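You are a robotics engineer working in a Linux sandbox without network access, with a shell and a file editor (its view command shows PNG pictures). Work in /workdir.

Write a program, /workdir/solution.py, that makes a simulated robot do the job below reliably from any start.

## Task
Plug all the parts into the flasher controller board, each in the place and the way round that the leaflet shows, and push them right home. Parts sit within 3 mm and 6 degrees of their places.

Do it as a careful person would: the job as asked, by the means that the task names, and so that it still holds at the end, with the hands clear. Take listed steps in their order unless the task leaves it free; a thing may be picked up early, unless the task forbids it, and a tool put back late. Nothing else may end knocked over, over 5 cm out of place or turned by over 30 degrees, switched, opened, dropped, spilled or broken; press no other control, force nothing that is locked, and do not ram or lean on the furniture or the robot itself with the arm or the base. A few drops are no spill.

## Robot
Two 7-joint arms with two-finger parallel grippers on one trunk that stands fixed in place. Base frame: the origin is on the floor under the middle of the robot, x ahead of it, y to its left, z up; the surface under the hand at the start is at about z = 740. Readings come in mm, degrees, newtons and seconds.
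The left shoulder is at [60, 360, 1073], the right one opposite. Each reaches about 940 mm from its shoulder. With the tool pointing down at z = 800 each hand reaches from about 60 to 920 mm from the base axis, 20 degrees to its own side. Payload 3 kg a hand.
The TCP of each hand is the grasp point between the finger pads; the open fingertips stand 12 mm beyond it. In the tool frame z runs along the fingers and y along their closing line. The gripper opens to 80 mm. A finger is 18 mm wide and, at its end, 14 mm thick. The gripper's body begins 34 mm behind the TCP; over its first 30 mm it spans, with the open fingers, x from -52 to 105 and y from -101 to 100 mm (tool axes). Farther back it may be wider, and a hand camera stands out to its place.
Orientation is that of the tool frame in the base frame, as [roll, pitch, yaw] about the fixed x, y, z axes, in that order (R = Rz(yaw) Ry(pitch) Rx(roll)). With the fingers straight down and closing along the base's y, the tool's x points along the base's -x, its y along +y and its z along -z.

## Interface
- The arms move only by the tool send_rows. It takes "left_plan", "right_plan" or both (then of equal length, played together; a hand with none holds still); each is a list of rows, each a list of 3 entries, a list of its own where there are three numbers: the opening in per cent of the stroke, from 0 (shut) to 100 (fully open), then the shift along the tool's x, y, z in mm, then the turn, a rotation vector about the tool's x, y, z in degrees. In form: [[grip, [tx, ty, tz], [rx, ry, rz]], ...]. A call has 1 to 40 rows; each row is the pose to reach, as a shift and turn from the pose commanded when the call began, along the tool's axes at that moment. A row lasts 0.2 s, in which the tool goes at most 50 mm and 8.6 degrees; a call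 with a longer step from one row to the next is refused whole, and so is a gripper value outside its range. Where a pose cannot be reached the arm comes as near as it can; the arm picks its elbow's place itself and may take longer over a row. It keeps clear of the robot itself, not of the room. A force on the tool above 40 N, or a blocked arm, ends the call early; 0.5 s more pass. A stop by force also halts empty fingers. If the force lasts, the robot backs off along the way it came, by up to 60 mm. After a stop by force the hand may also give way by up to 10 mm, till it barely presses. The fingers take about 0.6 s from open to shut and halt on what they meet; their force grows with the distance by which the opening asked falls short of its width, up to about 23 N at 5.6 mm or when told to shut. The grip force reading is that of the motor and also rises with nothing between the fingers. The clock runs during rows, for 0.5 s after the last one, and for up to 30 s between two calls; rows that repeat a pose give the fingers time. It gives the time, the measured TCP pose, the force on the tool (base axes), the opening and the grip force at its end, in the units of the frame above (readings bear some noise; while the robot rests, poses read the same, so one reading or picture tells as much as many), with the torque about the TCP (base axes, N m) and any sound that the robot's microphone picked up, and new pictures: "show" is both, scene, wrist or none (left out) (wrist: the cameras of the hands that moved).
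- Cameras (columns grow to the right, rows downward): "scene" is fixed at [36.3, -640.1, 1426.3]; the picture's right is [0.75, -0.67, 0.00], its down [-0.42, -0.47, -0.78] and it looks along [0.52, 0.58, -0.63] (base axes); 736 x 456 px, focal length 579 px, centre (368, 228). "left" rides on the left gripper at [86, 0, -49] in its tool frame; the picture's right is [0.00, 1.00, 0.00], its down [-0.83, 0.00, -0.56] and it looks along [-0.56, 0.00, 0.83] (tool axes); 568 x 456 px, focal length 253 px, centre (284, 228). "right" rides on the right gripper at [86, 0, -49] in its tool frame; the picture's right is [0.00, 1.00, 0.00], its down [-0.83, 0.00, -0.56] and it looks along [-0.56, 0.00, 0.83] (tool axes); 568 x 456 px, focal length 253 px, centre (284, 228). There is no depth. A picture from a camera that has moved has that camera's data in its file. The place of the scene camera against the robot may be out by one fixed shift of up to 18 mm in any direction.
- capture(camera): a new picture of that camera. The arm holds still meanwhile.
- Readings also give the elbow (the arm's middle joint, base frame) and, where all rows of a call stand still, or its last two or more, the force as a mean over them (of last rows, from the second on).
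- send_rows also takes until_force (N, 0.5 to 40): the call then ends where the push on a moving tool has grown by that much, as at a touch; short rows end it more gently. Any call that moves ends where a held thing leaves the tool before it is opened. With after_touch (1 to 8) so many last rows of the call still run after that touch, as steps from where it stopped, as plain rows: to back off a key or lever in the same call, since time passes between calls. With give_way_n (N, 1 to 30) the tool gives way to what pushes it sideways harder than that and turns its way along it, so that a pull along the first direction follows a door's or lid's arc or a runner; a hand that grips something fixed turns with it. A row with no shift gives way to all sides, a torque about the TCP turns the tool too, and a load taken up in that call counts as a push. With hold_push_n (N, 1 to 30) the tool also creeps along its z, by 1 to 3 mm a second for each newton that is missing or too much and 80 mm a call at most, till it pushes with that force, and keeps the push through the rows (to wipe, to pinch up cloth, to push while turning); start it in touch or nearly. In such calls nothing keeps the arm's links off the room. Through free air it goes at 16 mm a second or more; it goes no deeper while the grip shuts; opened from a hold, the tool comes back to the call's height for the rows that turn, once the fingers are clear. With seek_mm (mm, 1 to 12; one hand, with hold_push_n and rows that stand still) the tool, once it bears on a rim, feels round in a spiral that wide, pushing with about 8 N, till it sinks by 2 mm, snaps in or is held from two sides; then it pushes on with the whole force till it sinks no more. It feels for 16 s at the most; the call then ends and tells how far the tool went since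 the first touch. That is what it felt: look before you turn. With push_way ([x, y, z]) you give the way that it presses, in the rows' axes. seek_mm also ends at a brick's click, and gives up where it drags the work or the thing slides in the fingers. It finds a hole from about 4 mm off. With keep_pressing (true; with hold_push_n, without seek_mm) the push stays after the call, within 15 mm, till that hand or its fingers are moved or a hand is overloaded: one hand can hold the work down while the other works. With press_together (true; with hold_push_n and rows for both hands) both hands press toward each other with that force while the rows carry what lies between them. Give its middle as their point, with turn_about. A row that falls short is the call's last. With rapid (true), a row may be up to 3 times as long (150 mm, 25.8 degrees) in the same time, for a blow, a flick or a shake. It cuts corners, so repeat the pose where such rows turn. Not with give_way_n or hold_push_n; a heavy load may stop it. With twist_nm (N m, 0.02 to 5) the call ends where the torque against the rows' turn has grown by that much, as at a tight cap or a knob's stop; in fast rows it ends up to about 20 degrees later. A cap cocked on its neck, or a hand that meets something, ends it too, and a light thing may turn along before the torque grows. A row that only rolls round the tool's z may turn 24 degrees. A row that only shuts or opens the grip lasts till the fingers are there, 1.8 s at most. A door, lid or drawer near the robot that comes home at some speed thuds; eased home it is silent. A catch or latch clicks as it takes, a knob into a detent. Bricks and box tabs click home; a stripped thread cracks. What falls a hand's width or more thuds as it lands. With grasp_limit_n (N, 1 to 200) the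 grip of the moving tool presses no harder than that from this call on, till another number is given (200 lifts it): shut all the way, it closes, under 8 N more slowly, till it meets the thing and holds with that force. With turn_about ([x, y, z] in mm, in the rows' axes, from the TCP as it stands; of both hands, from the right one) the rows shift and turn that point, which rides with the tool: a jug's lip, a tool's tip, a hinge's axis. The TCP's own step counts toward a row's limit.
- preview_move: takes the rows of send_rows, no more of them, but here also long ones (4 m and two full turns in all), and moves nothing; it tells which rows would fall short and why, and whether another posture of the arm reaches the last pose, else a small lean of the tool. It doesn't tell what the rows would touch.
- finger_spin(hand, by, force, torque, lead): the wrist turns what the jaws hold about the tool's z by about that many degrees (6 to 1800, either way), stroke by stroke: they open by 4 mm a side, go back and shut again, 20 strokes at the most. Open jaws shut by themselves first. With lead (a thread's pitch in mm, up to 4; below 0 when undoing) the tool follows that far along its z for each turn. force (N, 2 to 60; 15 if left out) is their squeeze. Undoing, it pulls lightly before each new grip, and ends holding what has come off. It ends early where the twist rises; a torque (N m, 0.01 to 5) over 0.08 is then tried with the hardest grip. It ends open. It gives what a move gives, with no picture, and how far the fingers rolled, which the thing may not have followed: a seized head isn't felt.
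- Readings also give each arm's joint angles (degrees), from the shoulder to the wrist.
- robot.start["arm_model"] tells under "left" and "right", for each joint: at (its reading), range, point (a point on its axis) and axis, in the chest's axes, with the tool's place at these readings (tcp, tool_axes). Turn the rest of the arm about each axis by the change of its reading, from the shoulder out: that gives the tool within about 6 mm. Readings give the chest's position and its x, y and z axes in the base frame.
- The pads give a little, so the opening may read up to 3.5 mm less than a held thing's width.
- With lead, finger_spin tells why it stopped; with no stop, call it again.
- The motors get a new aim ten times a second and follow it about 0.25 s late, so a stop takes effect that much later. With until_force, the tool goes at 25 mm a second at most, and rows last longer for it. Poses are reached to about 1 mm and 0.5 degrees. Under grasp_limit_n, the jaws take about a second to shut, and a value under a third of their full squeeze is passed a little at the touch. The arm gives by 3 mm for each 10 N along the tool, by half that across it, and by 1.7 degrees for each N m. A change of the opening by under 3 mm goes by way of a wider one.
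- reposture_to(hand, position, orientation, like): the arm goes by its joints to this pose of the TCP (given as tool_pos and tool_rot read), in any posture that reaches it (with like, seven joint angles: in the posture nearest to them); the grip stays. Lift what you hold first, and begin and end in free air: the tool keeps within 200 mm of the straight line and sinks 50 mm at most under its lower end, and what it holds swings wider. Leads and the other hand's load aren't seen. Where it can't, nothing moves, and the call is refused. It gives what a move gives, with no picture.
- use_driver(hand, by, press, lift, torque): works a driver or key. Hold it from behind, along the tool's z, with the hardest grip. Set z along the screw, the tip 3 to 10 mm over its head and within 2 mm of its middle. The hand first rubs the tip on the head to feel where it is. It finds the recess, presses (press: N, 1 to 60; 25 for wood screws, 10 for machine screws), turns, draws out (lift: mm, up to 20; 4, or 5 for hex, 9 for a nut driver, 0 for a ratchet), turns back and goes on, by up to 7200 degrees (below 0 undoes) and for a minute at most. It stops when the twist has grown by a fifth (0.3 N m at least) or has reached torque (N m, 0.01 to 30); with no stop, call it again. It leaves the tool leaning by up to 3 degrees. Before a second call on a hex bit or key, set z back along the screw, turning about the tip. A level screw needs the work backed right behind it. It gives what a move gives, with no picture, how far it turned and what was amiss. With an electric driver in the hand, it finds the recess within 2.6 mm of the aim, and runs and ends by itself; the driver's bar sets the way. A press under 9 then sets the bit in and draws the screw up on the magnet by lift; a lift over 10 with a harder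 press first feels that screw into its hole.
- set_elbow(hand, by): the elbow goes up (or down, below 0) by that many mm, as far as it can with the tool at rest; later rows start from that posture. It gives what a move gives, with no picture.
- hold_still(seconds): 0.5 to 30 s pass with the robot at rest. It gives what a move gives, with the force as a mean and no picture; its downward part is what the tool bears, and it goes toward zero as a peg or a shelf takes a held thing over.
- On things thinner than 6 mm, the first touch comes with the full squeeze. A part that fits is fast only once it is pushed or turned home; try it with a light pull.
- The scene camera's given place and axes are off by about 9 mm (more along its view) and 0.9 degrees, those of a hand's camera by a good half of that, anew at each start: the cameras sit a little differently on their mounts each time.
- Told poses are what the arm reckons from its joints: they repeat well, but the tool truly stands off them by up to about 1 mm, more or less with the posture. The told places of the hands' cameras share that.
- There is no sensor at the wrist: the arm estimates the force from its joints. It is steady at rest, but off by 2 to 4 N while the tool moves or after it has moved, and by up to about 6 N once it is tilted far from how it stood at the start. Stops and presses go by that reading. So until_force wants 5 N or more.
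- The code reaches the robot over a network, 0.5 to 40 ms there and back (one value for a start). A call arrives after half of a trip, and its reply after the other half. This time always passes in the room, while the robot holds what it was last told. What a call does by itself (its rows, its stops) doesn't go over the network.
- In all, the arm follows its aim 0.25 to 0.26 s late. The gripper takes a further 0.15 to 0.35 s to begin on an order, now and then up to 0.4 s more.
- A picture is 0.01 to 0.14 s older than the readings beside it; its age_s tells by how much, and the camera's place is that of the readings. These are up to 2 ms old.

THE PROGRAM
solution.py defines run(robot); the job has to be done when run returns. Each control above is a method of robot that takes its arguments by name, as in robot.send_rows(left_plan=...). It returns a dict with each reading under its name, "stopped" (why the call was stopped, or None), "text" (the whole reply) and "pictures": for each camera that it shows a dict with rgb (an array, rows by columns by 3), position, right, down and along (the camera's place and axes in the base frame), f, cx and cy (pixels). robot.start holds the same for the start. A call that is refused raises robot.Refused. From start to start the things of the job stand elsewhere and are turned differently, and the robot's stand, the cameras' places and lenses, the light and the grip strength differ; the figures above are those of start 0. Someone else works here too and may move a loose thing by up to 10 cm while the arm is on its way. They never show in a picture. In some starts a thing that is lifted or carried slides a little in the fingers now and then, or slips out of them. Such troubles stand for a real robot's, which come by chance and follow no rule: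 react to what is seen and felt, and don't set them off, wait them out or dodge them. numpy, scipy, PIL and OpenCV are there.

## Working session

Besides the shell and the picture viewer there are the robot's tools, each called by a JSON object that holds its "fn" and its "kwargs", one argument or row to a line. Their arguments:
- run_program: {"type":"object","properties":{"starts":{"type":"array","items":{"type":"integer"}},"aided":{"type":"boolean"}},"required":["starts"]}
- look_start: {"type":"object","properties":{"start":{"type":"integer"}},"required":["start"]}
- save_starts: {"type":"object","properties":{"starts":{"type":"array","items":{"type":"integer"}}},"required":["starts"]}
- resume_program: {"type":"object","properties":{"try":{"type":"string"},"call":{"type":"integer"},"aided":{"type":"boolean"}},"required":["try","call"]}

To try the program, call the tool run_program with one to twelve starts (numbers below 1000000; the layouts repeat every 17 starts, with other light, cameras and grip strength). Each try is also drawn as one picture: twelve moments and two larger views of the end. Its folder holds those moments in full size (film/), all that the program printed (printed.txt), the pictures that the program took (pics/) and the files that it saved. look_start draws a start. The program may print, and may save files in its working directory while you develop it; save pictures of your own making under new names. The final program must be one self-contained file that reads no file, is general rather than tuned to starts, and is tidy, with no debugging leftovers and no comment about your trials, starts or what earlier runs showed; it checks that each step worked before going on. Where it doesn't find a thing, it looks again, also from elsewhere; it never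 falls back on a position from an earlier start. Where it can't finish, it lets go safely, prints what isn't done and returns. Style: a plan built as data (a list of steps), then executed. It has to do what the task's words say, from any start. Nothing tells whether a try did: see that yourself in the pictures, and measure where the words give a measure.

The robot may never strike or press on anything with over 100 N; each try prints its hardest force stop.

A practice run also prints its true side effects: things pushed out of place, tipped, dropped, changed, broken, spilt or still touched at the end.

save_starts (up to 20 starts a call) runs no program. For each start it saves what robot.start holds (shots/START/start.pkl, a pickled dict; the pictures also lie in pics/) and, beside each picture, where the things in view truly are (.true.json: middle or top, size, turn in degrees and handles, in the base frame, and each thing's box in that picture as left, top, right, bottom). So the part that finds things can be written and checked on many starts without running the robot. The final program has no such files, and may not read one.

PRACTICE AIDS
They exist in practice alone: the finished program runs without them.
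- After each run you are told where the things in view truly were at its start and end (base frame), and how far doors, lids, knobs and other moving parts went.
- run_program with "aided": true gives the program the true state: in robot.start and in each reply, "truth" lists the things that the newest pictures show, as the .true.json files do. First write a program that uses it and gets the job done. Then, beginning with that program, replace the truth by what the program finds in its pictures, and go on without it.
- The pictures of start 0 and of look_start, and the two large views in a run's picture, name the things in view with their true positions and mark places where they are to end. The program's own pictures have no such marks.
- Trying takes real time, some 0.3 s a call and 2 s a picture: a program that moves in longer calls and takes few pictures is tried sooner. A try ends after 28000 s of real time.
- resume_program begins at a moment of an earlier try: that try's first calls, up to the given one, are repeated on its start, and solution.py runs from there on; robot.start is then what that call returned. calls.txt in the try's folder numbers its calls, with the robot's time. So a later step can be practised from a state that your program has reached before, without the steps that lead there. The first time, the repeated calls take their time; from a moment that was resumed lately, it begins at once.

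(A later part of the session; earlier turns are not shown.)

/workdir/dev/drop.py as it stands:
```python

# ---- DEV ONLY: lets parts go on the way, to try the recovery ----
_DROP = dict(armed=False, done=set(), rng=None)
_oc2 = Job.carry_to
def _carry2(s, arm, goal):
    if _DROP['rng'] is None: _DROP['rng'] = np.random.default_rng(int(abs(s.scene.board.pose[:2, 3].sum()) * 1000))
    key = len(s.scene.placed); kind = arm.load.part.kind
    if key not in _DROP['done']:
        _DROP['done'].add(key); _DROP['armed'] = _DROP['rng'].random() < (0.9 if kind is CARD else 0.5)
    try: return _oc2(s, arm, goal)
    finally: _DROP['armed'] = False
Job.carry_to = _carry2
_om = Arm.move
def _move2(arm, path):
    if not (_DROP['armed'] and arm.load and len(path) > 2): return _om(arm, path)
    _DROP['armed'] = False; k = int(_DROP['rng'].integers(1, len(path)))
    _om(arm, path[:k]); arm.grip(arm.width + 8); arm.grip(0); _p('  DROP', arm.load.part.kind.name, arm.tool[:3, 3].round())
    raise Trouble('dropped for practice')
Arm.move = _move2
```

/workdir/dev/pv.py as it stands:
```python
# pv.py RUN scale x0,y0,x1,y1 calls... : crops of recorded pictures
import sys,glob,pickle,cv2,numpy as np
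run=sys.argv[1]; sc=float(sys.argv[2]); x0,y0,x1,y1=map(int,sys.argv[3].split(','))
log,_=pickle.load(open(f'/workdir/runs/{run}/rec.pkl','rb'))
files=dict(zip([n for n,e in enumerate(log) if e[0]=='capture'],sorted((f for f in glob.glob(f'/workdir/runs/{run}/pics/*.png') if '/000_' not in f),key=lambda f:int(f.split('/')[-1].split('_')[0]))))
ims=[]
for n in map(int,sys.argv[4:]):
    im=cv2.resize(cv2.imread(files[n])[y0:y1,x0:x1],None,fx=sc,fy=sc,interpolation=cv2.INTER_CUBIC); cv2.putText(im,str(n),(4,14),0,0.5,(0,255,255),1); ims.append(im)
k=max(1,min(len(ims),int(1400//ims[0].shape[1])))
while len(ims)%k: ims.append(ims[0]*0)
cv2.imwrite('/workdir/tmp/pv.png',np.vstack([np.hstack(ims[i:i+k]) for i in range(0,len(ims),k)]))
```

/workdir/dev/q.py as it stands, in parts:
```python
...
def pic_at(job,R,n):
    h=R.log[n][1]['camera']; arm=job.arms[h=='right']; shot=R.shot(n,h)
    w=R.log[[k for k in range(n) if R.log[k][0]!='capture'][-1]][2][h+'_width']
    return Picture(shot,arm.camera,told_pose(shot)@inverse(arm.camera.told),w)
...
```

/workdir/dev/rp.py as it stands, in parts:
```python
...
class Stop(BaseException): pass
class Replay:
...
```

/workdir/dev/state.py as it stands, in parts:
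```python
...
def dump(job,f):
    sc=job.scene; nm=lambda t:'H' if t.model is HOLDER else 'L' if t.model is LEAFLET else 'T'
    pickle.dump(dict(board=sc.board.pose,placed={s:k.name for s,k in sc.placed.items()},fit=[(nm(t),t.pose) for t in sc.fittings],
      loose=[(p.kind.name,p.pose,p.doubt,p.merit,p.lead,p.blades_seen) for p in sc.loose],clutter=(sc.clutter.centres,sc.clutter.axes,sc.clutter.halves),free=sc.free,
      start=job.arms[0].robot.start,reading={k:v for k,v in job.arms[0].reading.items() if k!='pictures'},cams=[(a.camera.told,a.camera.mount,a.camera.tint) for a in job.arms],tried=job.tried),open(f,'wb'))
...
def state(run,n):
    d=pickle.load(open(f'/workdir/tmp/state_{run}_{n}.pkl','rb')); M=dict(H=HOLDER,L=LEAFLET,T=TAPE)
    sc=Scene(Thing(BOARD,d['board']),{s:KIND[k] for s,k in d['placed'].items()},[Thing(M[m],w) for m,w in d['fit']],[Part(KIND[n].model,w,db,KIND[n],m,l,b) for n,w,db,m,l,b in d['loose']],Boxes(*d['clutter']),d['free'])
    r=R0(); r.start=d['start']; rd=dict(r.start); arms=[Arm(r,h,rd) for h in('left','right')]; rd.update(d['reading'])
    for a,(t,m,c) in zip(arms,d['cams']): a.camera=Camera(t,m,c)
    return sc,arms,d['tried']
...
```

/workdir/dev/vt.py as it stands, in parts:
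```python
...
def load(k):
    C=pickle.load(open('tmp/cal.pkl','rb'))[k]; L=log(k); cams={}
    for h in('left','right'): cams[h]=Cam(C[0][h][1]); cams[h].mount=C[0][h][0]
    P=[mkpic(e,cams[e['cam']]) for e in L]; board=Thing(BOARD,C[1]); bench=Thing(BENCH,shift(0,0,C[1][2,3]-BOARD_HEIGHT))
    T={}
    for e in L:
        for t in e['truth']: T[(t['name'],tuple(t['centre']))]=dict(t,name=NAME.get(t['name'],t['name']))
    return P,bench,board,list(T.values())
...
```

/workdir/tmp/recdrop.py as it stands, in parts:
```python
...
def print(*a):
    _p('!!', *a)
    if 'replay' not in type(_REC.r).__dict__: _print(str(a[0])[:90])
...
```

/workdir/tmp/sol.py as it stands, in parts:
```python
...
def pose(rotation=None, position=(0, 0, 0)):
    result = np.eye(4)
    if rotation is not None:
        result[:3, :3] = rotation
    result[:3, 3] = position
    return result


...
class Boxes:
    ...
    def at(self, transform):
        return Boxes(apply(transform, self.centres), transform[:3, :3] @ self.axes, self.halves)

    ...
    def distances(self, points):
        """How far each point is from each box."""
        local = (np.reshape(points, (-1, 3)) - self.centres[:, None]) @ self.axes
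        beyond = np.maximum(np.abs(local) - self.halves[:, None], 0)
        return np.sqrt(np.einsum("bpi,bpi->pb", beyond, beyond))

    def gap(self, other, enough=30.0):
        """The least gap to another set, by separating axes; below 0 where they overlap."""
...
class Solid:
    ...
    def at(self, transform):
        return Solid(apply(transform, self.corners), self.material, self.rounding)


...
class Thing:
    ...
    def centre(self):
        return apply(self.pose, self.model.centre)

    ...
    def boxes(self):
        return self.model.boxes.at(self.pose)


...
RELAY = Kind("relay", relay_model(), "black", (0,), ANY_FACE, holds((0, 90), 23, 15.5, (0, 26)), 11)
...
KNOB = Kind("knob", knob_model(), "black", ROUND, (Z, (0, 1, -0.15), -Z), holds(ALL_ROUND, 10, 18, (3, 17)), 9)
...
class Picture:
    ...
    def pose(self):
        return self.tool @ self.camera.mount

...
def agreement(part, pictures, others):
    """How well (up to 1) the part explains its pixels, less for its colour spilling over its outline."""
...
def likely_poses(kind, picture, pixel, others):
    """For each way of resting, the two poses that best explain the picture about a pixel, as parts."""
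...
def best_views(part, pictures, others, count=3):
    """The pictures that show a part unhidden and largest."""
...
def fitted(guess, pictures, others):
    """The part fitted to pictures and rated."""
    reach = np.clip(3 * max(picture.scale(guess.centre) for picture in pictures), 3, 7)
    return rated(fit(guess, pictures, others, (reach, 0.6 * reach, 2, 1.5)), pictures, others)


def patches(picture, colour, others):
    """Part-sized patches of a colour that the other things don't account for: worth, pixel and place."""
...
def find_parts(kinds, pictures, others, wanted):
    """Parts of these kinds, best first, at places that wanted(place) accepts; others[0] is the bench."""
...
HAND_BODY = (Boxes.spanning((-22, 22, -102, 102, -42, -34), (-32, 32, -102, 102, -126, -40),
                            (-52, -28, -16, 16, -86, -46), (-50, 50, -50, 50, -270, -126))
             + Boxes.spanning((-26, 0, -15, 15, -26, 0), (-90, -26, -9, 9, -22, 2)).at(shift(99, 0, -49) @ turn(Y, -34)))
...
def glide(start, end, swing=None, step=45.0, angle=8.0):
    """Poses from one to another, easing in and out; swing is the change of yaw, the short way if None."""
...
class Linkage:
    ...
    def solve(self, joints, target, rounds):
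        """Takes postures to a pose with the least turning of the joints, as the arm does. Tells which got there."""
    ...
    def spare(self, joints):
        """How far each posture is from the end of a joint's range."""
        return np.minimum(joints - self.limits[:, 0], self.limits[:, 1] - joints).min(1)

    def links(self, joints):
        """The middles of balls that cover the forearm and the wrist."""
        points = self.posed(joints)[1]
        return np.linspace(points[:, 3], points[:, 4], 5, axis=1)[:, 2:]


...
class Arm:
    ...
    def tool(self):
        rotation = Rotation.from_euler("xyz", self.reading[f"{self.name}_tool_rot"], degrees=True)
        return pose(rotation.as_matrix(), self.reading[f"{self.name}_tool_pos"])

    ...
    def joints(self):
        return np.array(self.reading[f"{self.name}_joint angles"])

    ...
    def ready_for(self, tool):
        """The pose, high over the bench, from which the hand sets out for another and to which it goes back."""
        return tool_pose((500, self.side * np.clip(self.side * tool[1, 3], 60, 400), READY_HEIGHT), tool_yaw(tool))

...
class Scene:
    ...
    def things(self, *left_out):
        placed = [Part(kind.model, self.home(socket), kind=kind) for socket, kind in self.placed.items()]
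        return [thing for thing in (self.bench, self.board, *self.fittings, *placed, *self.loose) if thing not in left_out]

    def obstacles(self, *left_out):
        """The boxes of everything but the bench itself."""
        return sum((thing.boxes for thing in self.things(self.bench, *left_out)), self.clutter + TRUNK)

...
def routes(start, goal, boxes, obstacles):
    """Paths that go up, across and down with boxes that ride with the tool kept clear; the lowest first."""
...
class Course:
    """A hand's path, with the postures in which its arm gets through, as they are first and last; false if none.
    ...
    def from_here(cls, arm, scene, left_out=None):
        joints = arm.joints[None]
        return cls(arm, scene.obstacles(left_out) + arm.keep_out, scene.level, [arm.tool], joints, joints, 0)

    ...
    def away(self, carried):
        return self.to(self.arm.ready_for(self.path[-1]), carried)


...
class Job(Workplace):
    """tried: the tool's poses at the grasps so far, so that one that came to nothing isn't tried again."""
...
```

```bash
cd /workdir; grep -n -A22 'DROP relay' runs/014_start23/log.txt | head -60 | cut -c1-150; echo; grep -A22 'DROP timer' runs/014_start21/log.txt | cut -c1-150; python3 dev/pv.py 014_start20 4 214,230,354,330 510 514 524
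```

```text
59:[236]   DROP relay [542. 164. 850.]
60-[236] !! relay into RELAY 2: dropped for practice
61-[244]   looked 3 missing ['relay'] last ('yellow fuse', array([ 536., -193.,  742.]), np.float64(0.77))
62-[250]   looked 3 missing ['relay'] last ('yellow fuse', array([ 536., -193.,  742.]), np.float64(0.77))
63-[258]   looked 3 missing ['relay'] last ('yellow fuse', array([ 536., -193.,  742.]), np.float64(0.77))
64-[266]   looked 3 missing ['relay'] last ('yellow fuse', array([ 536., -193.,  742.]), np.float64(0.77))
65-[272]   looked 3 missing ['relay'] last ('yellow fuse', array([ 536., -193.,  742.]), np.float64(0.77))
66-[278]   looked 3 missing ['relay'] last ('yellow fuse', array([ 536., -193.,  742.]), np.float64(0.77))
67-[284]   looked 3 missing ['relay'] last ('yellow fuse', array([ 536., -193.,  742.]), np.float64(0.77))
68-[288]   looked 2 missing [] last ('relay', array([ 619., -277.,  748.]), np.float64(0.52))
69-[288] RELAY 2 [383. 105. 759.] up 1.0 l>(-32,-0|-90,-1 w16+9)
70-[292]   look [ 1.1 -0.2 -0.5] merit 1.04 lead 3.9 calls 1
71-[298]   held [-0.  -0.1 -0.9] [-0.   0.2  0. ] true [ 0.8 -0.4  0.1]
72-[301]   push False off [-0.5  1.8 10.6]  seek
73-[304]   held [ 0.3 -0.2 -0.1] [-0.3  0.1  0.4] true [-0.3 -0.1  0.2]
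74-[307]   push False off [-1.7  1.9 10.7]  seek
75-[310]   held [ 0.1 -0.2 -0.1] [-0.   0.4  0.6] true [-0.5 -0.   0.3]
76-[313]   push False off [ 0.3  4.3 10.7]  seek
77-[314] !! relay into RELAY 2: it doesn't go in
78-[319]   put back at [385. 104. 774.]
79-[327]   looked 3 missing [] last ('relay', array([385., 104., 759.]), np.float64(0.94))
80-[327] RELAY 2 [385. 104. 759.] up 1.0 l>(-31,-0|-90,-0 w16+9)
81-[331]   look [ 0.3 -0.4 -0.6] merit 0.99 lead 4.1 calls 1

[171]   DROP timer card [592.  41. 852.]
[171] !! timer card into TIMER: dropped for practice
[181]   looked 3 missing [] last ('timer card', array([570.,  42., 771.]), np.float64(0.76))
[181] TIMER [570.  42. 771.] up 0.4 l>(-178,-27|-0,38 w40+9)
[185]   look [-0.4 -0.1 -0.3] merit 0.73 lead 2.8 calls 1
[192]   held [0.9 0.1 1.5] [-0.6 -1.4  0.7] true [ 5.3 -0.2 -8. ]
[195]   push False off [ 3.2 -0.4 -2.3]  
[199]   held [-1.1  0.2 -1.2] [-0.1 -0.5  0.1] true [ 6.8 -0.1 -7.8]
[202]   push False off [ 3.  -1.1 -3.1]  
[206]   held [ 0.7 -0.  -0.4] [0. 3. 0.] true [ 6.3 -0.4 -8. ]
[209]   push False off [ 2.  -0.4 -2.1]  
[210] !! timer card into TIMER: it doesn't go in
[214]   put back at [ 470. -130.  762.]
[224]   looked 3 missing [] last ('timer card', array([ 460., -131.,  743.]), np.float64(0.75))
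[224] TIMER [ 460. -131.  743.] up 0.1 l>(3,38|-180,-45 w40+9)
[229]   look [-0.1  0.2  0.3] merit 0.76 lead 3.6 calls 1
[237]   held [ 0.9 -0.4 -0.1] [-0.4  6.9  0.2] true [-0.3  1.   1. ]
[240]   push True off [ 1.8  0.1 -2. ] snap 
[244]   seat True [ 0.2  0.9  0.4  1.5  0.1 -1.5] merit 0.72 calls 1
[244] RELAY 1 [480. 137. 748.] up 0.0 l~(1,-27|0,62 w23+9)
[248]   look [ 0.7 -0.1 -0.2] merit 0.86 lead 3.5 calls 1
[255]   held [-0.1 -0.1 -0.8] [ 0.5 -0.1  0.7] true [ 0.   0.1 -0.2]
[261]   look [-0.9  0.3  0. ] merit 0.88 lead 4.0 calls 1
```

```bash
cd /workdir; python3 dev/calls.py 014_start23 238 298 40 400| grep capture | grep -o "^[0-9]* capture\|('relay[^)]*)" | paste -sd' ' | cut -c1-700; python3 dev/pv.py 014_start23 1.2 100,60,468,400 240 242 244 298; sed -n 82,204p runs/014_start23/log.txt | grep -v 'push\|held\|look \[' | head -50 | cut -c1-140
```

```text
240 capture ('relay', [383.0, 105.0, 758.0], -31.0, 0) ('relay', [535.0, 210.0, 786.0], -89.0, 0) ('relay', [555.0, 150.0, 785.0], -58.0, 68) 242 capture ('relay', [383.0, 105.0, 758.0], -31.0, 0) ('relay', [535.0, 210.0, 786.0], -89.0, 0) ('relay', [555.0, 150.0, 785.0], -58.0, 68) 244 capture ('relay', [383.0, 105.0, 758.0], -31.0, 0) ('relay', [535.0, 210.0, 786.0], -89.0, 0) ('relay', [555.0, 150.0, 785.0], -58.0, 68) 246 capture ('relay', [383.0, 105.0, 758.0], -31.0, 0) ('relay', [535.0, 210.0, 786.0], -89.0, 0) ('relay', [555.0, 150.0, 785.0], -58.0, 68) 248 capture ('relay', [383.0, 105.0, 758.0], -31.0, 0) ('relay', [535.0, 210.0, 786.0], -89.0, 0) ('relay', [555.0, 150.0, 785.0], -
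[353] !! relay into RELAY 2: it doesn't go in
[358]   put back at [386. 104. 783.]
[366]   looked 3 missing [] last ('relay', array([385., 104., 759.]), np.float64(0.91))
[366] RELAY 2 [385. 104. 759.] up 1.0 l>(59,-0|-0,-0 w23+9)
[392] !! relay into RELAY 2: it doesn't go in
[397]   put back at [384. 106. 777.]
[405]   looked 3 missing [] last ('relay', array([385., 105., 759.]), np.float64(0.91))
[405] RELAY 2 [385. 105. 759.] up 1.0 l>(-211,-0|90,0 w16+9)
[432] !! relay into RELAY 2: it doesn't go in
[438]   put back at [383. 105. 774.]
[449]   looked 3 missing [] last ('relay', array([384., 105., 759.]), np.float64(0.9))
[449] RELAY 2 [384. 105. 759.] up 1.0 l>(-32,-0|-90,-0 w16+9)
[475] !! relay into RELAY 2: it doesn't go in
[480]   put back at [385. 104. 773.]
[488]   looked 3 missing [] last ('relay', array([384., 104., 759.]), np.float64(0.87))
[488] RELAY 2 [384. 104. 759.] up 1.0 l>(-122,-0|-180,0 w23+9)
[514] !! relay into RELAY 2: it doesn't go in
[519]   put back at [384. 103. 778.]
[527]   looked 3 missing [] last ('relay', array([386., 106., 759.]), np.float64(0.89))
[527] RELAY 2 [386. 106. 759.] up 1.0 l>(-212,-0|90,0 w16+9)
[554] !! relay into RELAY 2: it doesn't go in
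[560]   put back at [385. 107. 784.]
[569]   looked 3 missing [] last ('relay', array([386., 107., 759.]), np.float64(0.92))
[569] !! relay into RELAY 2: no way is left to get the part in
[601]   looked 14 missing [] last ('relay', array([553., 145., 783.]), np.float64(0.63))
[601] stock 7 0.87 0.85 0.84 0.83 0.80 0.79 0.63 []
[601] RELAY 2 [553. 145. 783.] up 0.2 l~(-45,38|-45,-40 w16+9)
[623] RELAY 2 [386. 107. 759.] up 1.0 l>(-32,-0|-90,-1 w16+9)
[639]   seat True [ 0.4  0.5 -0.6 -0.   0.4  0.1] merit 0.81 calls 1
[639] RELAY 3 [679. 317. 759.] up 1.0 l>(-44,-0|-90,-1 w16+9)
[655]   seat True [ 0.2  0.1 -0.4 -0.1  0.   0.3] merit 0.84 calls 1
[655] RATE [340.  60. 749.] up 1.0 l>(-11,-0|-15,-0 w18+9)
[671]   seat True [-0.6  0.1  1.4 -0.1 -0.2 -0. ] merit 0.96 calls 1
[681]   blades 170 True calls 10 [-10.0]
[681] BUZZER [664.  24. 753.] up 1.0 l>(20,-0|-60,-0 w23+9)
[697]   seat True [0.3 0.2 0.5 0.2 0.1 0. ] merit 0.94 calls 1
[697] FUSE 3 [405.  57. 742.] up 0.0 l~(-4,-0|-270,-0 w19+9)
[714] FUSE 3 [678. 317. 742.] up 0.0 l>(-89,-30|-180,58 w19+9)
[731]   seat True [-0.3  0.4  0.1 -0.2 -0.1  0.1] merit 0.58 calls 1
[731] FUSE 2 [ 536. -193.  742.] up 0.0 l~(-75,-0|-90,-0 w19+9)
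[743]   DROP yellow fuse [390. -37. 804.]
[743] !! yellow fuse into FUSE 2: dropped for practice
[754]   looked 3 missing [] last ('yellow fuse', array([390.,  -7., 742.]), np.float64(0.85))
[754] FUSE 2 [390.  -7. 742.] up 0.0 r>(-269,-30|-180,58 w19+9)
[773]   seat True [ 0.1  0.4  0.2 -0.4  0.2  0.1] merit 0.69 calls 3
[773] FUSE 1 [638. 238. 742.] up 0.0 l~(-170,-0|-90,0 w19+9)
[794] FUSE 1 [391. 285. 742.] up 0.0 r>(-270,-30|-180,58 w19+9)
[816]   seat True [ 0.5 -0.8  1.2 -2.6  1.8  0.9] merit 0.70 calls 5
[818] !! All the parts are plugged in.Traceback (most recent call last):
  File "/workdir/dev/calls.py", line 10, in <module>
    print(n,'capture',h,[(t['name'],t['centre'],t['yaw'],t['tilt']) for t in r.get('truth') or [] if np.linalg.norm(np.array(t['centre'])-p)<(int(sys.argv[5]) if len(sys.argv)>5 else 30) and 'board' not in t['name'] and 'socket' not in t['name']]); continue
                                                ~^^^^^^^
KeyError: 'yaw'
```

View /workdir/tmp/pv.png

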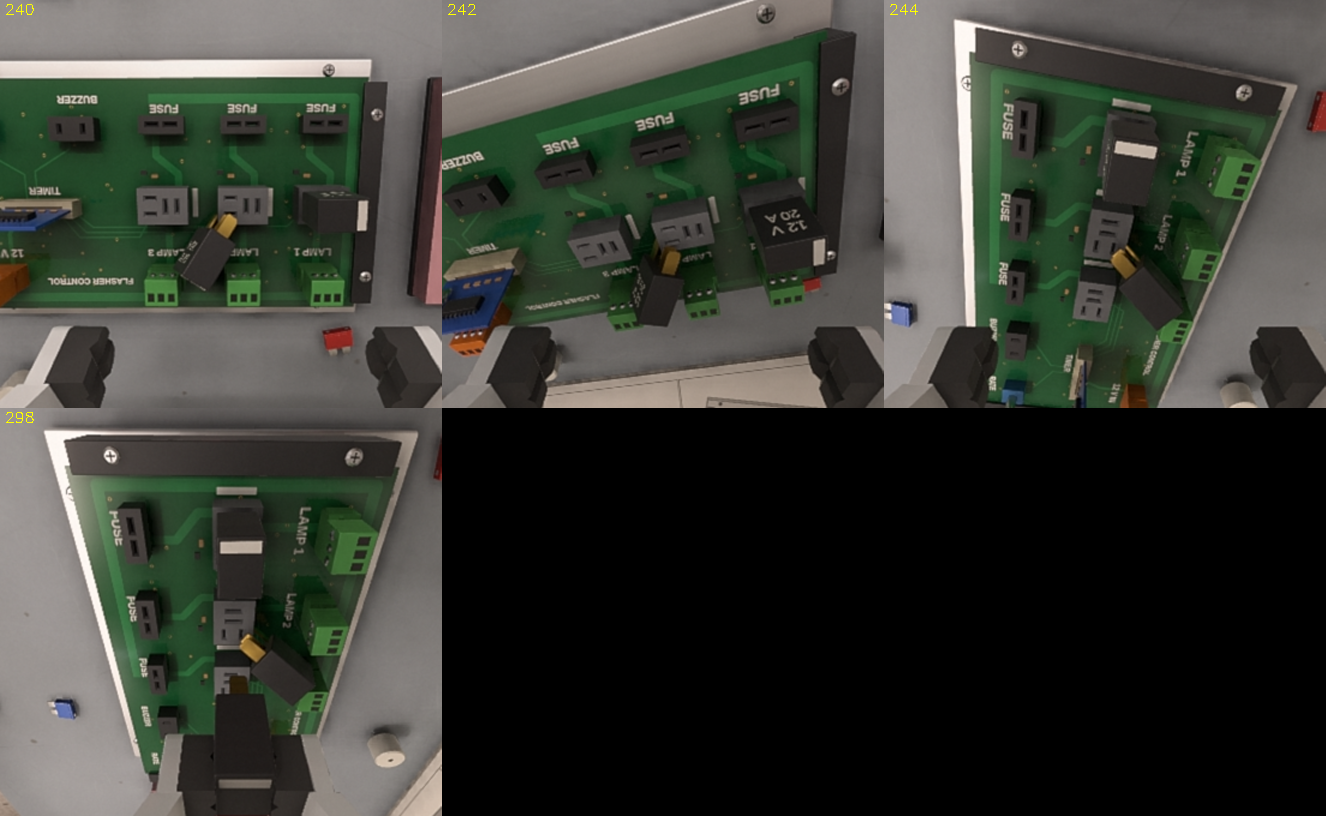

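```bash
cd /workdir; (timeout 560 python3 dev/state.py 014_start23 288 d) 2>&1 | tail -3 &
sleep 3; (timeout 560 python3 dev/state.py 014_start26 373,381 d) 2>&1 | tail -3; wait
cat > dev/d1.py <<'EOF'
from state import *
run='014_start23'
sc,arms,tried=state(run,288); R=Replay(run)
class J: pass
J.arms=arms
print([(p.kind.name,p.centre.round(),round(p.merit,2)) for p in sc.loose])
sc.loose=sc.loose[:-1]
pics=[pic_at(J,R,n) for n in (240,242,244)]
others=sc.things()
for pic in pics:
    for w,pixel,place in patches(pic,'black',others):
        if np.linalg.norm(place[:2]-(555,150))<70:
            G=[g for kind in (RELAY,KNOB) for g in likely_poses(kind,pic,pixel,others)]
            print(round(w),pixel,place.round(),len(G))
            for g in G:
                v=best_views(g,pics,others)
                if v and g.kind is RELAY:
                    f=fitted(g,v,others); print('   ',g.centre.round(),g.pose[2,:3].round(1),round(agreement(g,v,others),2),'->',f.centre.round(),f.pose[2,:3].round(2),round(f.merit,2))
print([(p.centre.round(),round(p.merit,2)) for p in find_parts([RELAY],pics,others,lambda p:True)])
EOF
timeout 300 python3 dev/d1.py
```

```text
dumped 373
dumped 381
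ended at 381
dumped 288
ended at 288
[('knob', array([341.,  60., 749.]), np.float64(0.87)), ('red fuse', array([638., 237., 742.]), np.float64(0.82)), ('buzzer', array([665.,  22., 752.]), np.float64(0.82)), ('blue fuse', array([405.,  57., 742.]), np.float64(0.8)), ('relay', array([383., 105., 759.]), np.float64(0.8)), ('yellow fuse', array([ 536., -193.,  742.]), np.float64(0.77)), ('relay', array([ 619., -277.,  748.]), np.float64(0.52))]
32 [346.61 231.91] [540. 203. 755.] 16
    [533. 205. 785.] [0. 0. 1.] -0.03 -> [533. 207. 787.] [-0.1   0.01  0.99] 0.08
    [537. 206. 785.] [0. 0. 1.] -0.26 -> [537. 206. 786.] [0.03 0.05 1.  ] -0.03
    [539. 205. 775.] [ 0. -1.  0.] -0.36 -> [538. 205. 773.] [-0.09 -1.    0.02] -0.04
    [545. 209. 775.] [ 0. -1.  0.] -0.34 -> [544. 209. 771.] [-0.   -1.   -0.07] -0.11
    [539. 205. 775.] [0. 1. 0.] -0.35 -> [539. 206. 774.] [-0.02  1.    0.04] -0.03
    [545. 209. 775.] [0. 1. 0.] -0.36 -> [544. 209. 774.] [-0.02 -1.   -0.06] -0.02
    [536. 202. 778.] [1. 0. 0.] -0.35 -> [535. 204. 778.] [ 1.   -0.05  0.05] -0.02
    [535. 211. 778.] [1. 0. 0.] -0.25 -> [535. 213. 778.] [-1.    0.03 -0.08] -0.08
    [536. 202. 778.] [-1.  0.  0.] -0.33 -> [536. 204. 780.] [-0.99 -0.1   0.1 ] -0.04
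    [535. 211. 778.] [-1.  0.  0.] -0.2 -> [535. 212. 777.] [ 1.   -0.   -0.08] -0.09
    [537. 207. 785.] [ 0.  0. -1.] -0.29 -> [537. 209. 784.] [ 0.11  0.2  -0.97] -0.1
    [537. 204. 785.] [ 0.  0. -1.] -0.17 -> [538. 205. 783.] [ 0.07 -0.11 -0.99] -0.07
24 [262.5 231.5] [540. 142. 755.] 18
    [545. 153. 796.] [0. 0. 1.] 0.14 -> [546. 153. 797.] [-0.06  0.03  1.  ] 0.09
    [545. 152. 796.] [0. 0. 1.] 0.03 -> [546. 151. 795.] [-0.02 -0.    1.  ] 0.07
    [548. 153. 786.] [ 0. -1.  0.] 0.21 -> [547. 154. 786.] [ 0.01 -1.   -0.09] 0.17
    [551. 156. 775.] [ 0. -1.  0.] -0.06 -> [549. 157. 776.] [-0.08 -0.99  0.06] 0.08
    [548. 153. 786.] [0. 1. 0.] 0.26 -> [548. 153. 785.] [-0.    1.   -0.06] 0.2
    [551. 156. 775.] [0. 1. 0.] -0.07 -> [549. 157. 775.] [0.09 0.99 0.1 ] 0.07
    [547. 156. 789.] [1. 0. 0.] 0.35 -> [548. 157. 788.] [ 1.   -0.02 -0.  ] 0.21
    [550. 156. 778.] [1. 0. 0.] 0.11 -> [550. 157. 779.] [ 0.99 -0.12 -0.02] 0.12
    [547. 156. 789.] [-1.  0.  0.] 0.37 -> [549. 155. 788.] [-0.99 -0.14 -0.02] 0.32
    [550. 156. 778.] [-1.  0.  0.] 0.13 -> [550. 157. 779.] [-0.99  0.13  0.01] 0.13
    [546. 158. 796.] [ 0.  0. -1.] 0.14 -> [545. 157. 796.] [-0.06  0.02 -1.  ] 0.06
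    [548. 156. 785.] [ 0.  0. -1.] 0.07 -> [549. 156. 783.] [ 0.02  0.06 -1.  ] 0.03
29 [306.7 248.9] [553. 174. 755.] 18
    [549. 158. 796.] [0. 0. 1.] 0.1 -> [549. 157. 795.] [-0.06 -0.05  1.  ] 0.12
    [548. 158. 796.] [0. 0. 1.] 0.06 -> [547. 158. 797.] [-0.01 -0.04  1.  ] 0.07
    [558. 158. 786.] [ 0. -1.  0.] 0.23 -> [557. 157. 786.] [ 0.08 -1.   -0.03] 0.19
    [561. 158. 775.] [ 0. -1.  0.] 0.07 -> [562. 158. 773.] [ 0.03 -1.   -0.07] 0.13
    [558. 158. 786.] [0. 1. 0.] 0.18 -> [558. 158. 786.] [0.07 1.   0.02] 0.17
    [561. 158. 775.] [0. 1. 0.] 0.04 -> [562. 158. 774.] [-0.06 -1.    0.06] 0.1
    [553. 158. 789.] [1. 0. 0.] 0.4 -> [554. 155. 790.] [0.99 0.09 0.13] 0.39
    [556. 158. 778.] [1. 0. 0.] 0.11 -> [557. 157. 778.] [ 1.   -0.08 -0.05] 0.12
    [553. 158. 789.] [-1.  0.  0.] 0.42 -> [555. 156. 789.] [-0.99  0.04  0.13] 0.36
    [556. 158. 778.] [-1.  0.  0.] 0.11 -> [557. 157. 778.] [-1.    0.09 -0.  ] 0.13
    [552. 158. 796.] [ 0.  0. -1.] 0.1 -> [553. 157. 794.] [-0.02 -0.   -1.  ] 0.05
    [556. 158. 785.] [ 0.  0. -1.] -0.04 -> [556. 157. 787.] [-0.07  0.04 -1.  ] 0.01
436 [270.98 275.05] [573. 148. 755.] 16
    [558. 149. 785.] [0. 0. 1.] 0.55 -> [558. 148. 784.] [ 0.05 -0.13  0.99] 0.37
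    [560. 149. 785.] [0. 0. 1.] 0.45 -> [559. 150. 784.] [-0.07  0.12  0.99] 0.24
    [570. 147. 775.] [ 0. -1.  0.] 0.22 -> [569. 146. 775.] [ 0.1  -0.99  0.06] 0.22
    [560. 151. 775.] [ 0. -1.  0.] 0.29 -> [559. 151. 776.] [-0.11 -0.99  0.03] 0.29
    [570. 147. 775.] [0. 1. 0.] 0.24 -> [569. 146. 775.] [ 0.11 -0.99  0.08] 0.21
    [560. 151. 775.] [0. 1. 0.] 0.28 -> [559. 152. 778.] [ 0.12  0.99 -0.07] 0.29
    [566. 145. 778.] [1. 0. 0.] 0.32 -> [566. 144. 779.] [ 1.    0.04 -0.05] 0.22
    [559. 153. 778.] [1. 0. 0.] 0.38 -> [559. 152. 778.] [ 1.   -0.01  0.09] 0.27
    [566. 145. 778.] [-1.  0.  0.] 0.33 -> [566. 145. 779.] [-1.   -0.03 -0.06] 0.23
    [557. 153. 778.] [-1.  0.  0.] 0.42 -> [556. 152. 780.] [-1.   -0.03 -0.01] 0.36
    [564. 149. 785.] [ 0.  0. -1.] 0.4 -> [566. 147. 784.] [ 0.06 -0.02 -1.  ] 0.24
    [564. 149. 785.] [ 0.  0. -1.] 0.43 -> [564. 148. 783.] [-0.11 -0.01 -0.99] 0.22
20 [363.46 268.94] [568. 216. 755.] 16
    [544. 220. 785.] [0. 0. 1.] -0.44 -> [544. 220. 785.] [-0.04 -0.02  1.  ] -0.09
    [544. 216. 785.] [0. 0. 1.] -0.46 -> [544. 215. 785.] [ 0.01 -0.02  1.  ] -0.21
    [546. 209. 775.] [ 0. -1.  0.] -0.46 -> [544. 209. 772.] [-0.02 -1.   -0.07] -0.06
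    [546. 207. 775.] [ 0. -1.  0.] -0.46 -> [546. 208. 775.] [ 0.06 -1.    0.03] -0.15
    [546. 209. 775.] [0. 1. 0.] -0.46 -> [544. 208. 774.] [ 0.03  1.   -0.07] -0.01
    [546. 207. 775.] [0. 1. 0.] -0.48 -> [546. 208. 775.] [-0.04  1.   -0.  ] -0.13
    [545. 206. 778.] [1. 0. 0.] -0.39 -> [545. 206. 783.] [ 0.98 -0.1   0.16] -0.11
    [546. 210. 778.] [1. 0. 0.] -0.6 -> [546. 210. 779.] [ 1.    0.01 -0.05] -0.24
    [545. 206. 778.] [-1.  0.  0.] -0.42 -> [547. 207. 779.] [-0.99  0.03  0.1 ] -0.27
    [546. 210. 778.] [-1.  0.  0.] -0.63 -> [545. 209. 782.] [ 1.    0.02 -0.05] -0.21
    [544. 206. 785.] [ 0.  0. -1.] -0.63 -> [544. 208. 786.] [-0.09 -0.09 -0.99] -0.41
    [544. 207. 785.] [ 0.  0. -1.] -0.58 -> [544. 209. 784.] [ 0.06 -0.07 -1.  ] -0.33
44 [254.63 254.93] [549. 134. 755.] 16
    [545. 151. 785.] [0. 0. 1.] 0.02 -> [543. 151. 787.] [-0.08  0.08  0.99] 0.06
    [545. 151. 785.] [0. 0. 1.] 0.06 -> [544. 151. 787.] [-0.1  -0.07  0.99] 0.1
    [556. 149. 775.] [ 0. -1.  0.] 0.16 -> [556. 148. 776.] [-0.09  0.99  0.06] 0.24
    [555. 146. 775.] [ 0. -1.  0.] 0.05 -> [553. 145. 776.] [0.03 1.   0.  ] 0.12
    [556. 149. 775.] [0. 1. 0.] 0.21 -> [557. 150. 776.] [0.07 0.99 0.1 ] 0.23
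    [555. 147. 775.] [0. 1. 0.] 0.05 -> [556. 148. 774.] [-0.08  0.99  0.1 ] 0.1
    [552. 149. 778.] [1. 0. 0.] 0.1 -> [552. 149. 777.] [1.   0.03 0.08] 0.08
    [550. 143. 778.] [1. 0. 0.] -0.01 -> [551. 144. 779.] [ 1.    0.06 -0.06] 0.05
    [552. 149. 778.] [-1.  0.  0.] 0.12 -> [551. 149. 780.] [-1.   -0.01 -0.03] 0.1
    [550. 143. 778.] [-1.  0.  0.] -0.02 -> [551. 144. 779.] [ 1.    0.07 -0.03] 0.04
    [543. 143. 785.] [ 0.  0. -1.] -0.18 -> [543. 142. 785.] [-0.05  0.06 -1.  ] -0.09
    [545. 152. 785.] [ 0.  0. -1.] -0.09 -> [545. 154. 785.] [-0.15 -0.02 -0.99] -0.03
28 [332.68 270.68] [578. 184. 755.] 16
    [535. 187. 785.] [0. 0. 1.] -0.26 -> [538. 187. 785.] [-0.18 -0.03  0.98] -0.11
    [535. 185. 785.] [0. 0. 1.] -0.18 -> [534. 187. 786.] [ 0.03 -0.03  1.  ] -0.01
    [551. 192. 775.] [ 0. -1.  0.] -0.43 -> [549. 191. 775.] [-0.07  1.    0.05] -0.13
    [546. 182. 775.] [ 0. -1.  0.] -0.38 -> [544. 182. 775.] [-0.04 -0.99  0.09] -0.11
    [551. 192. 775.] [0. 1. 0.] -0.42 -> [550. 191. 775.] [0.08 1.   0.01] -0.13
    [546. 182. 775.] [0. 1. 0.] -0.39 -> [545. 183. 775.] [-0.11 -0.99  0.06] -0.13
    [532. 188. 789.] [1. 0. 0.] -0.38 -> [533. 189. 789.] [-1.    0.08  0.06] -0.15
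    [540. 188. 789.] [1. 0. 0.] -0.29 -> [542. 189. 789.] [ 1.    0.05 -0.08] -0.11
    [532. 188. 789.] [-1.  0.  0.] -0.38 -> [533. 189. 789.] [-0.99  0.09  0.06] -0.15
    [540. 188. 789.] [-1.  0.  0.] -0.29 -> [542. 188. 789.] [ 1.    0.03 -0.08] -0.1
    [534. 191. 796.] [ 0.  0. -1.] -0.14 -> [534. 192. 799.] [ 0.07  0.06 -1.  ] -0.06
    [547. 190. 785.] [ 0.  0. -1.] -0.44 -> [547. 190. 788.] [-0.03  0.17 -0.98] -0.24
341 [277.22 304.89] [604. 135. 755.] 18
    [560. 148. 785.] [0. 0. 1.] 0.49 -> [559. 148. 786.] [0.13 0.08 0.99] 0.4
    [561. 149. 785.] [0. 0. 1.] 0.42 -> [561. 150. 785.] [-0.04  0.    1.  ] 0.27
    [585. 146. 775.] [ 0. -1.  0.] 0.04 -> [583. 145. 775.] [-0.06  1.   -0.06] 0.13
    [576. 137. 775.] [ 0. -1.  0.] 0.1 -> [576. 136. 775.] [0.16 0.99 0.05] 0.16
    [576. 137. 775.] [0. 1. 0.] 0.11 -> [576. 137. 774.] [0.15 0.99 0.09] 0.16
    [582. 147. 775.] [0. 1. 0.] 0.1 -> [581. 146. 775.] [ 0.18 -0.98 -0.07] 0.15
    [578. 141. 778.] [1. 0. 0.] 0.13 -> [577. 140. 779.] [ 0.99 -0.04 -0.13] 0.06
    [580. 147. 778.] [1. 0. 0.] 0.13 -> [579. 148. 781.] [-1.    0.05  0.04] 0.1
    [575. 140. 778.] [-1.  0.  0.] 0.08 -> [573. 140. 782.] [ 0.99  0.11 -0.02] 0.07
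    [575. 150. 778.] [-1.  0.  0.] 0.19 -> [576. 150. 779.] [-1.    0.01 -0.09] 0.17
    [575. 145. 785.] [ 0.  0. -1.] 0.09 -> [577. 145. 784.] [ 0.05  0.03 -1.  ] 0.02
    [570. 146. 785.] [ 0.  0. -1.] 0.28 -> [570. 147. 785.] [ 0.02 -0.02 -1.  ] 0.13
70 [291.39 231.81] [539. 172. 755.] 18
    [539. 172. 785.] [0. 0. 1.] -0.28 -> [539. 173. 786.] [-0.13  0.04  0.99] -0.09
    [538. 172. 785.] [0. 0. 1.] -0.38 -> [537. 173. 787.] [0.05 0.07 1.  ] -0.09
    [538. 172. 786.] [ 0. -1.  0.] -0.25 -> [538. 172. 787.] [-0.11 -0.99  0.12] -0.05
    [537. 165. 775.] [ 0. -1.  0.] -0.25 -> [538. 164. 773.] [-0.07 -1.   -0.04] -0.04
    [538. 172. 786.] [0. 1. 0.] -0.26 -> [537. 171. 787.] [-0.   -1.    0.08] -0.02
    [537. 165. 775.] [0. 1. 0.] -0.26 -> [537. 164. 773.] [ 0.07  1.   -0.06] -0.04
    [539. 167. 778.] [1. 0. 0.] -0.2 -> [538. 168. 779.] [-1.    0.03 -0.02] -0.06
    [540. 168. 778.] [1. 0. 0.] -0.24 -> [541. 167. 776.] [-1.    0.03  0.02] -0.1
    [539. 167. 778.] [-1.  0.  0.] -0.2 -> [538. 168. 779.] [-1.    0.01  0.01] -0.06
    [539. 167. 778.] [-1.  0.  0.] -0.26 -> [539. 167. 777.] [-1.   -0.08  0.01] -0.11
    [534. 171. 785.] [ 0.  0. -1.] -0.13 -> [534. 171. 785.] [-0.03  0.01 -1.  ] -0.03
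    [540. 178. 785.] [ 0.  0. -1.] -0.25 -> [539. 178. 785.] [ 0.03  0.03 -1.  ] -0.1
44 [332.34 252.79] [568. 161. 755.] 16
    [549. 160. 785.] [0. 0. 1.] 0.04 -> [551. 160. 783.] [ 0.05 -0.07  1.  ] -0.01
    [549. 160. 785.] [0. 0. 1.] -0.05 -> [550. 161. 786.] [-0.   -0.05  1.  ] 0.01
    [552. 152. 775.] [ 0. -1.  0.] -0.13 -> [552. 154. 775.] [ 0.06 -0.99 -0.11] 0.01
    [552. 152. 775.] [ 0. -1.  0.] -0.02 -> [551. 152. 776.] [ 0.12 -0.99 -0.02] 0.07
    [552. 152. 775.] [0. 1. 0.] -0.11 -> [552. 154. 774.] [ 0.02 -1.   -0.09] 0.0
    [552. 152. 775.] [0. 1. 0.] -0.07 -> [552. 151. 775.] [-0.02  1.    0.05] 0.05
    [551. 155. 778.] [1. 0. 0.] -0.11 -> [551. 155. 779.] [1.   0.   0.03] -0.02
    [551. 155. 778.] [1. 0. 0.] 0.14 -> [551. 155. 779.] [ 0.99 -0.13 -0.01] 0.15
    [551. 155. 778.] [-1.  0.  0.] -0.13 -> [552. 155. 778.] [ 1.   -0.04  0.01] -0.02
    [556. 156. 778.] [-1.  0.  0.] 0.07 -> [556. 157. 779.] [-1.   -0.    0.01] 0.07
    [549. 160. 785.] [ 0.  0. -1.] -0.1 -> [550. 159. 787.] [ 0.13 -0.07 -0.99] -0.03
    [549. 160. 785.] [ 0.  0. -1.] -0.2 -> [550. 161. 783.] [ 0.09 -0.05 -0.99] -0.14
430 [311.19 301.52] [564. 117. 755.] 16
    [556. 148. 785.] [0. 0. 1.] 0.37 -> [556. 148. 786.] [-0.03 -0.02  1.  ] 0.19
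    [561. 147. 785.] [0. 0. 1.] 0.44 -> [559. 148. 786.] [0.18 0.05 0.98] 0.41
    [569. 126. 775.] [ 0. -1.  0.] -0.12 -> [570. 125. 771.] [-0.06  1.    0.03] -0.05
    [561. 129. 775.] [ 0. -1.  0.] -0.12 -> [561. 130. 775.] [-0.01 -1.   -0.06] -0.0
    [569. 128. 775.] [0. 1. 0.] -0.07 -> [570. 127. 775.] [-0.05  1.   -0.04] -0.01
    [561. 129. 775.] [0. 1. 0.] -0.11 -> [561. 129. 774.] [ 0.01 -1.   -0.05] -0.0
    [567. 134. 778.] [1. 0. 0.] 0.09 -> [569. 132. 776.] [-1.   -0.06 -0.08] 0.07
    [558. 140. 778.] [1. 0. 0.] 0.08 -> [558. 140. 779.] [-1.    0.05  0.04] 0.1
    [567. 134. 778.] [-1.  0.  0.] 0.1 -> [568. 132. 777.] [-0.99 -0.09 -0.08] 0.06
    [558. 140. 778.] [-1.  0.  0.] 0.1 -> [559. 140. 778.] [-1.   -0.07 -0.02] 0.13
    [563. 138. 785.] [ 0.  0. -1.] 0.06 -> [564. 137. 784.] [-0.05  0.01 -1.  ] 0.03
    [564. 136. 785.] [ 0.  0. -1.] -0.05 -> [565. 134. 784.] [ 0.01  0.04 -1.  ] -0.07
[(array([555., 153., 788.]), np.float64(0.48))]
```

```bash
cd /workdir; python3 dev/calls.py 014_start26 376 381 40 90| cut -c1-220; python3 dev/pv.py 014_start26 2 134,120,434,420 371 373 378; python3 - <<'EOF'
import pickle
log,_=pickle.load(open('/workdir/runs/014_start22/rec.pkl','rb'))
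for n in (432,434,437,439): print(log[n][2]['left_joint angles'])
EOF
```

```text
376 r reposture [499.9, -59.6, 1000.4] None
377 r 768.8 7 g41  [541.4, 1.9, 804.0] [-180.    0. -176.] F [0.7, -1.1, 1.2] w 32.8  
378 capture right [('yellow fuse', [541.0, 2.0, 742.0], -155.0, 88), ('buzzer', [595.0, 30.0, 780.0], 90.0, 1), ('black knob', [595.0, -22.0, 783.0], -123.0, 0)]
379 r 769.8 2 g41  [541.2, 2.3, 789.2] [ 180.   -0. -176.] F [0.8, 0.0, 1.8] w 32.8  
380 r 773.4 16 g41 {'until': 6.0} [542.0, 2.7, 757.8] [-180.    0. -176.] F [1.5, -0.6, 2.1] w 32.8  stopped in row 15 (right hand): the forc
381 r 774.7 4 g41  [541.7, 2.5, 808.2] [ 180.    0. -176.] F [1.2, -0.2, -1.3] w 32.8  
[-2.3, 71.6, 9.1, 32.5, -7.7, 101.4, 2.7]
[-0.3, 71.7, 4.0, 24.0, -3.2, 109.4, 1.4]
[-0.1, 66.2, 3.7, 24.6, -3.1, 113.4, 1.5]
[-0.1, 64.6, 3.4, 24.4, -2.8, 115.1, 1.5]
```

View /workdir/tmp/pv.png

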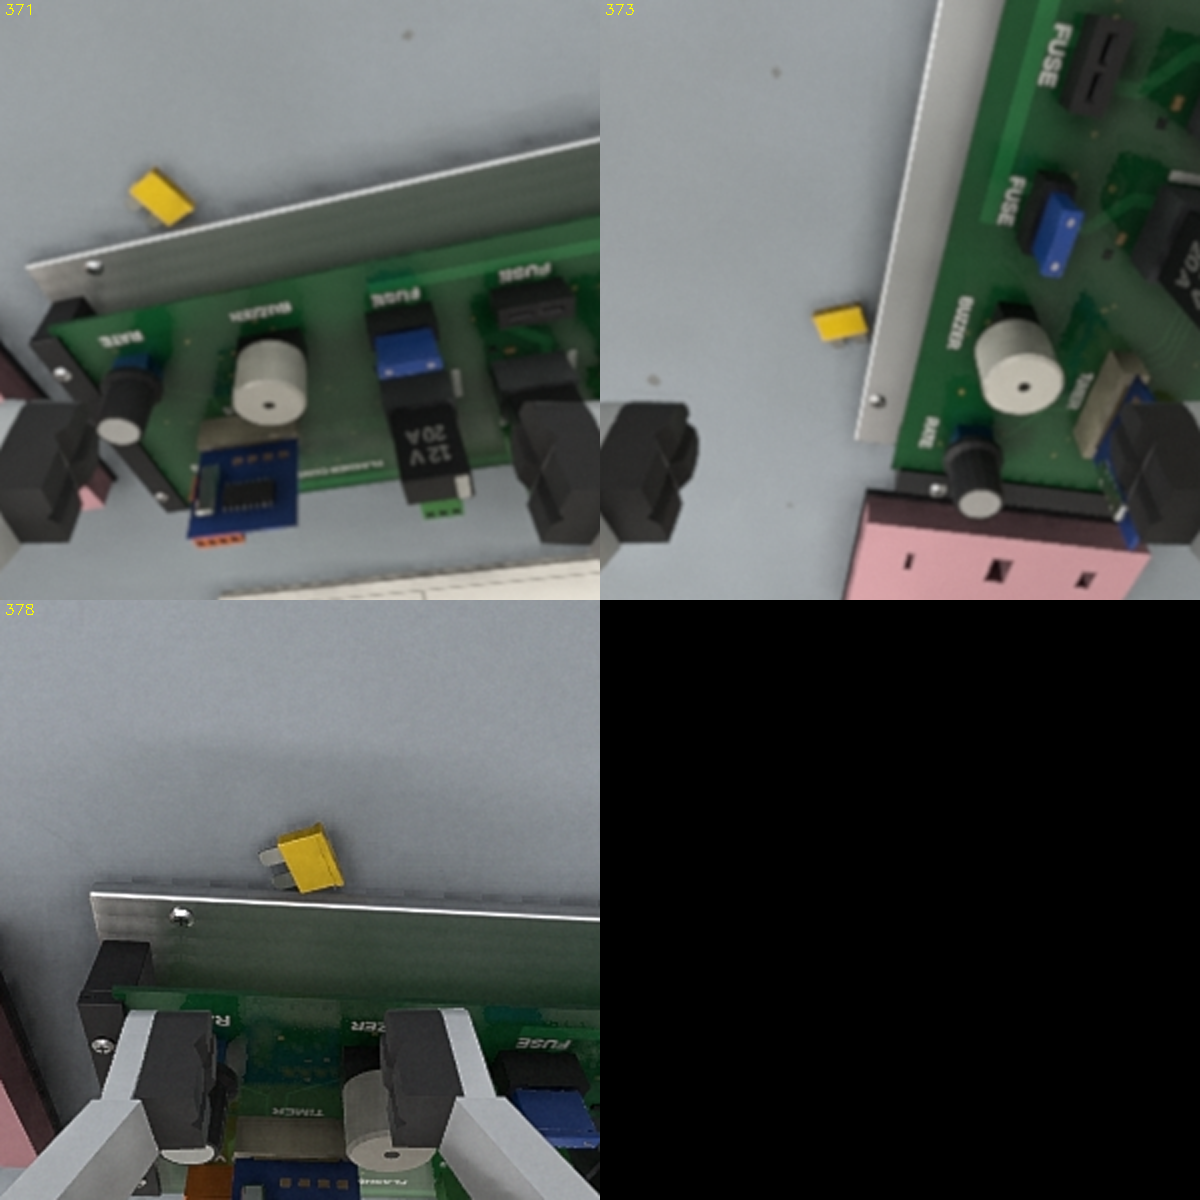

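```bash
cd /workdir; cat > dev/d2.py <<'EOF'
import pickle,glob,re,numpy as np
for f in sorted(glob.glob('/workdir/runs/014_*/rec.pkl')):
    log,ev=pickle.load(open(f,'rb')); L=open(f.replace('rec.pkl','log.txt')).read().split('\n')
    E={n:d for n,t,d in ev if t=='choose'}
    for i,l in enumerate(L):
        m=re.match(r'\[(\d+)\] (\S+( \d)?).*up (\S+) [lr]~\((-?\d+),(-?\d+)\|',l)
        if not m or m[2] in('RATE','BUZZER'): continue
        P=E[int(m[1])]['pose']; ax=np.argmin(abs(P[2,:3])); b=np.degrees(np.arctan2(P[1,ax],P[0,ax])); sk=(int(m[5])-b+45)%90-45
        d=(int(m[5])-np.degrees(np.arctan2(P[1,2],P[0,2]))+90)%180-90
        lw=abs(P[2,2])<.5 and abs(d)>55
        if abs(sk)>6 or lw: print(f[18:25],l[:70],'skew',round(sk),'L'*int(lw),'|',' '.join(x[6:50] for x in L[i+2:i+3]))
EOF
python3 dev/d2.py
```

```text
start17 [155] LAMP 2 [557.   2. 774.] up 0.0 l~(2,-0|-45,1 w23+9) skew -20 L |   held [-0.2  0.4  0.3] [ 0.3  0.7 -0.2] tru
start19 [432] FUSE 2 [411.  98. 742.] up 0.0 l~(-47,-0|45,0 w19+9) skew 30  |   held [-1.  0. -2.] [ 0.1 -0.2 -0. ] true [
start20 [99] LAMP 1 [663.  -9. 777.] up -1.0 l~(2,-0|0,1 w16+9) skew 30  | !! green plug into LAMP 1: the fingers shut 
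start20 [109] LAMP 1 [661.  -9. 777.] up -1.0 l~(-178,-0|0,-1 w16+9) skew 30  | !! green plug into LAMP 1: the fingers shut 
start20 [123] LAMP 1 [661.  -9. 777.] up -1.0 r~(2,-15|0,-15 w16+9) skew 30  |   held [-0.3  0.1 -0. ] [-0.5  1.6 -0.6] tru
start20 [607] FUSE 1 [836. -46. 742.] up 0.0 r~(43,-15|45,-15 w19+9) skew -30  | !! red fuse into FUSE 1: the fingers shut to
start23 [68] LAMP 1 [552. 262. 752.] up 1.0 l~(-100,-15|0,-15 w16+9) skew 30  | ! green plug into LAMP 1: the fingers shut t
start23 [78] LAMP 1 [552. 262. 752.] up 1.0 l~(-100,-0|0,0 w16+9) skew 30  | ! green plug into LAMP 1: the fingers shut t
start23 [87] LAMP 1 [553. 262. 753.] up 1.0 l~(80,-0|0,-0 w16+9) skew 30  |  held [0.1 0.3 0. ] [-0.2 -0.3  0.2] true [ 
start24 [716] FUSE 3 [ 631. -187.  742.] up 0.0 r~(25,-0|-0,-0 w19+9) skew -30  | !! blue fuse into FUSE 3: the fingers met so
start24 [723] FUSE 3 [ 632. -187.  743.] up 0.0 r~(25,-15|-0,-14 w19+9) skew -30  |   DROP blue fuse [ 588. -151.  804.]
start25 [421] FUSE 3 [656. 192. 743.] up 0.0 l~(15,-0|90,-0 w19+9) skew -10 L |   held [ 0.4 -0.3  1. ] [-0.5 -0.9  0.3] tru
start26 [373] FUSE 2 [541.   1. 742.] up 0.0 r~(4,-0|45,-0 w19+9) skew -20 L | !! yellow fuse into FUSE 2: the fingers met 
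```

```bash
cd /workdir; cat > dev/d1.py <<'EOF'
from state import *
exec(open('dev/rec.py').read()+open('dev/drop.py').read(),sol.__dict__)
R=Replay('014_start22',434); ow=sol.Job.withdraw
def w(s,arm):
    if R.n==433: dump(s,'tmp/state_014_start22_433.pkl'); raise Stop()
    return ow(s,arm)
sol.Job.withdraw=w
with contextlib.redirect_stdout(io.StringIO()):
    try: sol.run(R)
    except Stop: pass
EOF
timeout 570 python3 dev/d1.py; cat > dev/d3.py <<'EOF'
from state import *
sc,arms,tried=state('014_start22',433); arm=arms[0]
c=Course.from_here(arm,sc); goal=arm.ready_for(arm.tool); boxes=HAND_BODY+arm.fingers
print(arm.tool[:3,3],boxes.at(arm.tool).gap(c.obstacles),boxes.at(goal).gap(c.obstacles),bool(c.away(arm.fingers)))
print([round(boxes.at(w).gap(c.obstacles)) for w in glide(arm.tool,goal)],len(list(routes(arm.tool,goal,boxes,c.obstacles))))
j=arm.joints[None]
for w in glide(arm.tool,goal):
    j2,good=arm.linkage.solve(j,w,3); l=arm.linkage.links(j2); print(good,np.abs(j2-j).max().round(),arm.linkage.spare(j2).round(),c.obstacles.distances(l).min().round()); j=j2
EOF
timeout 100 python3 dev/d3.py
```

```text
[770.1 350.2 859.6] 30.0 30.0 False
[30, 30, 30, 30, 30, 30, 30, 30] 12
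[False] 27.0 [38.] 247.0
[ True] 21.0 [56.] 292.0
[ True] 16.0 [67.] 340.0
[ True] 13.0 [64.] 312.0
[ True] 11.0 [53.] 266.0
[ True] 10.0 [43.] 219.0
[ True] 10.0 [34.] 173.0
[ True] 5.0 [30.] 151.0
```

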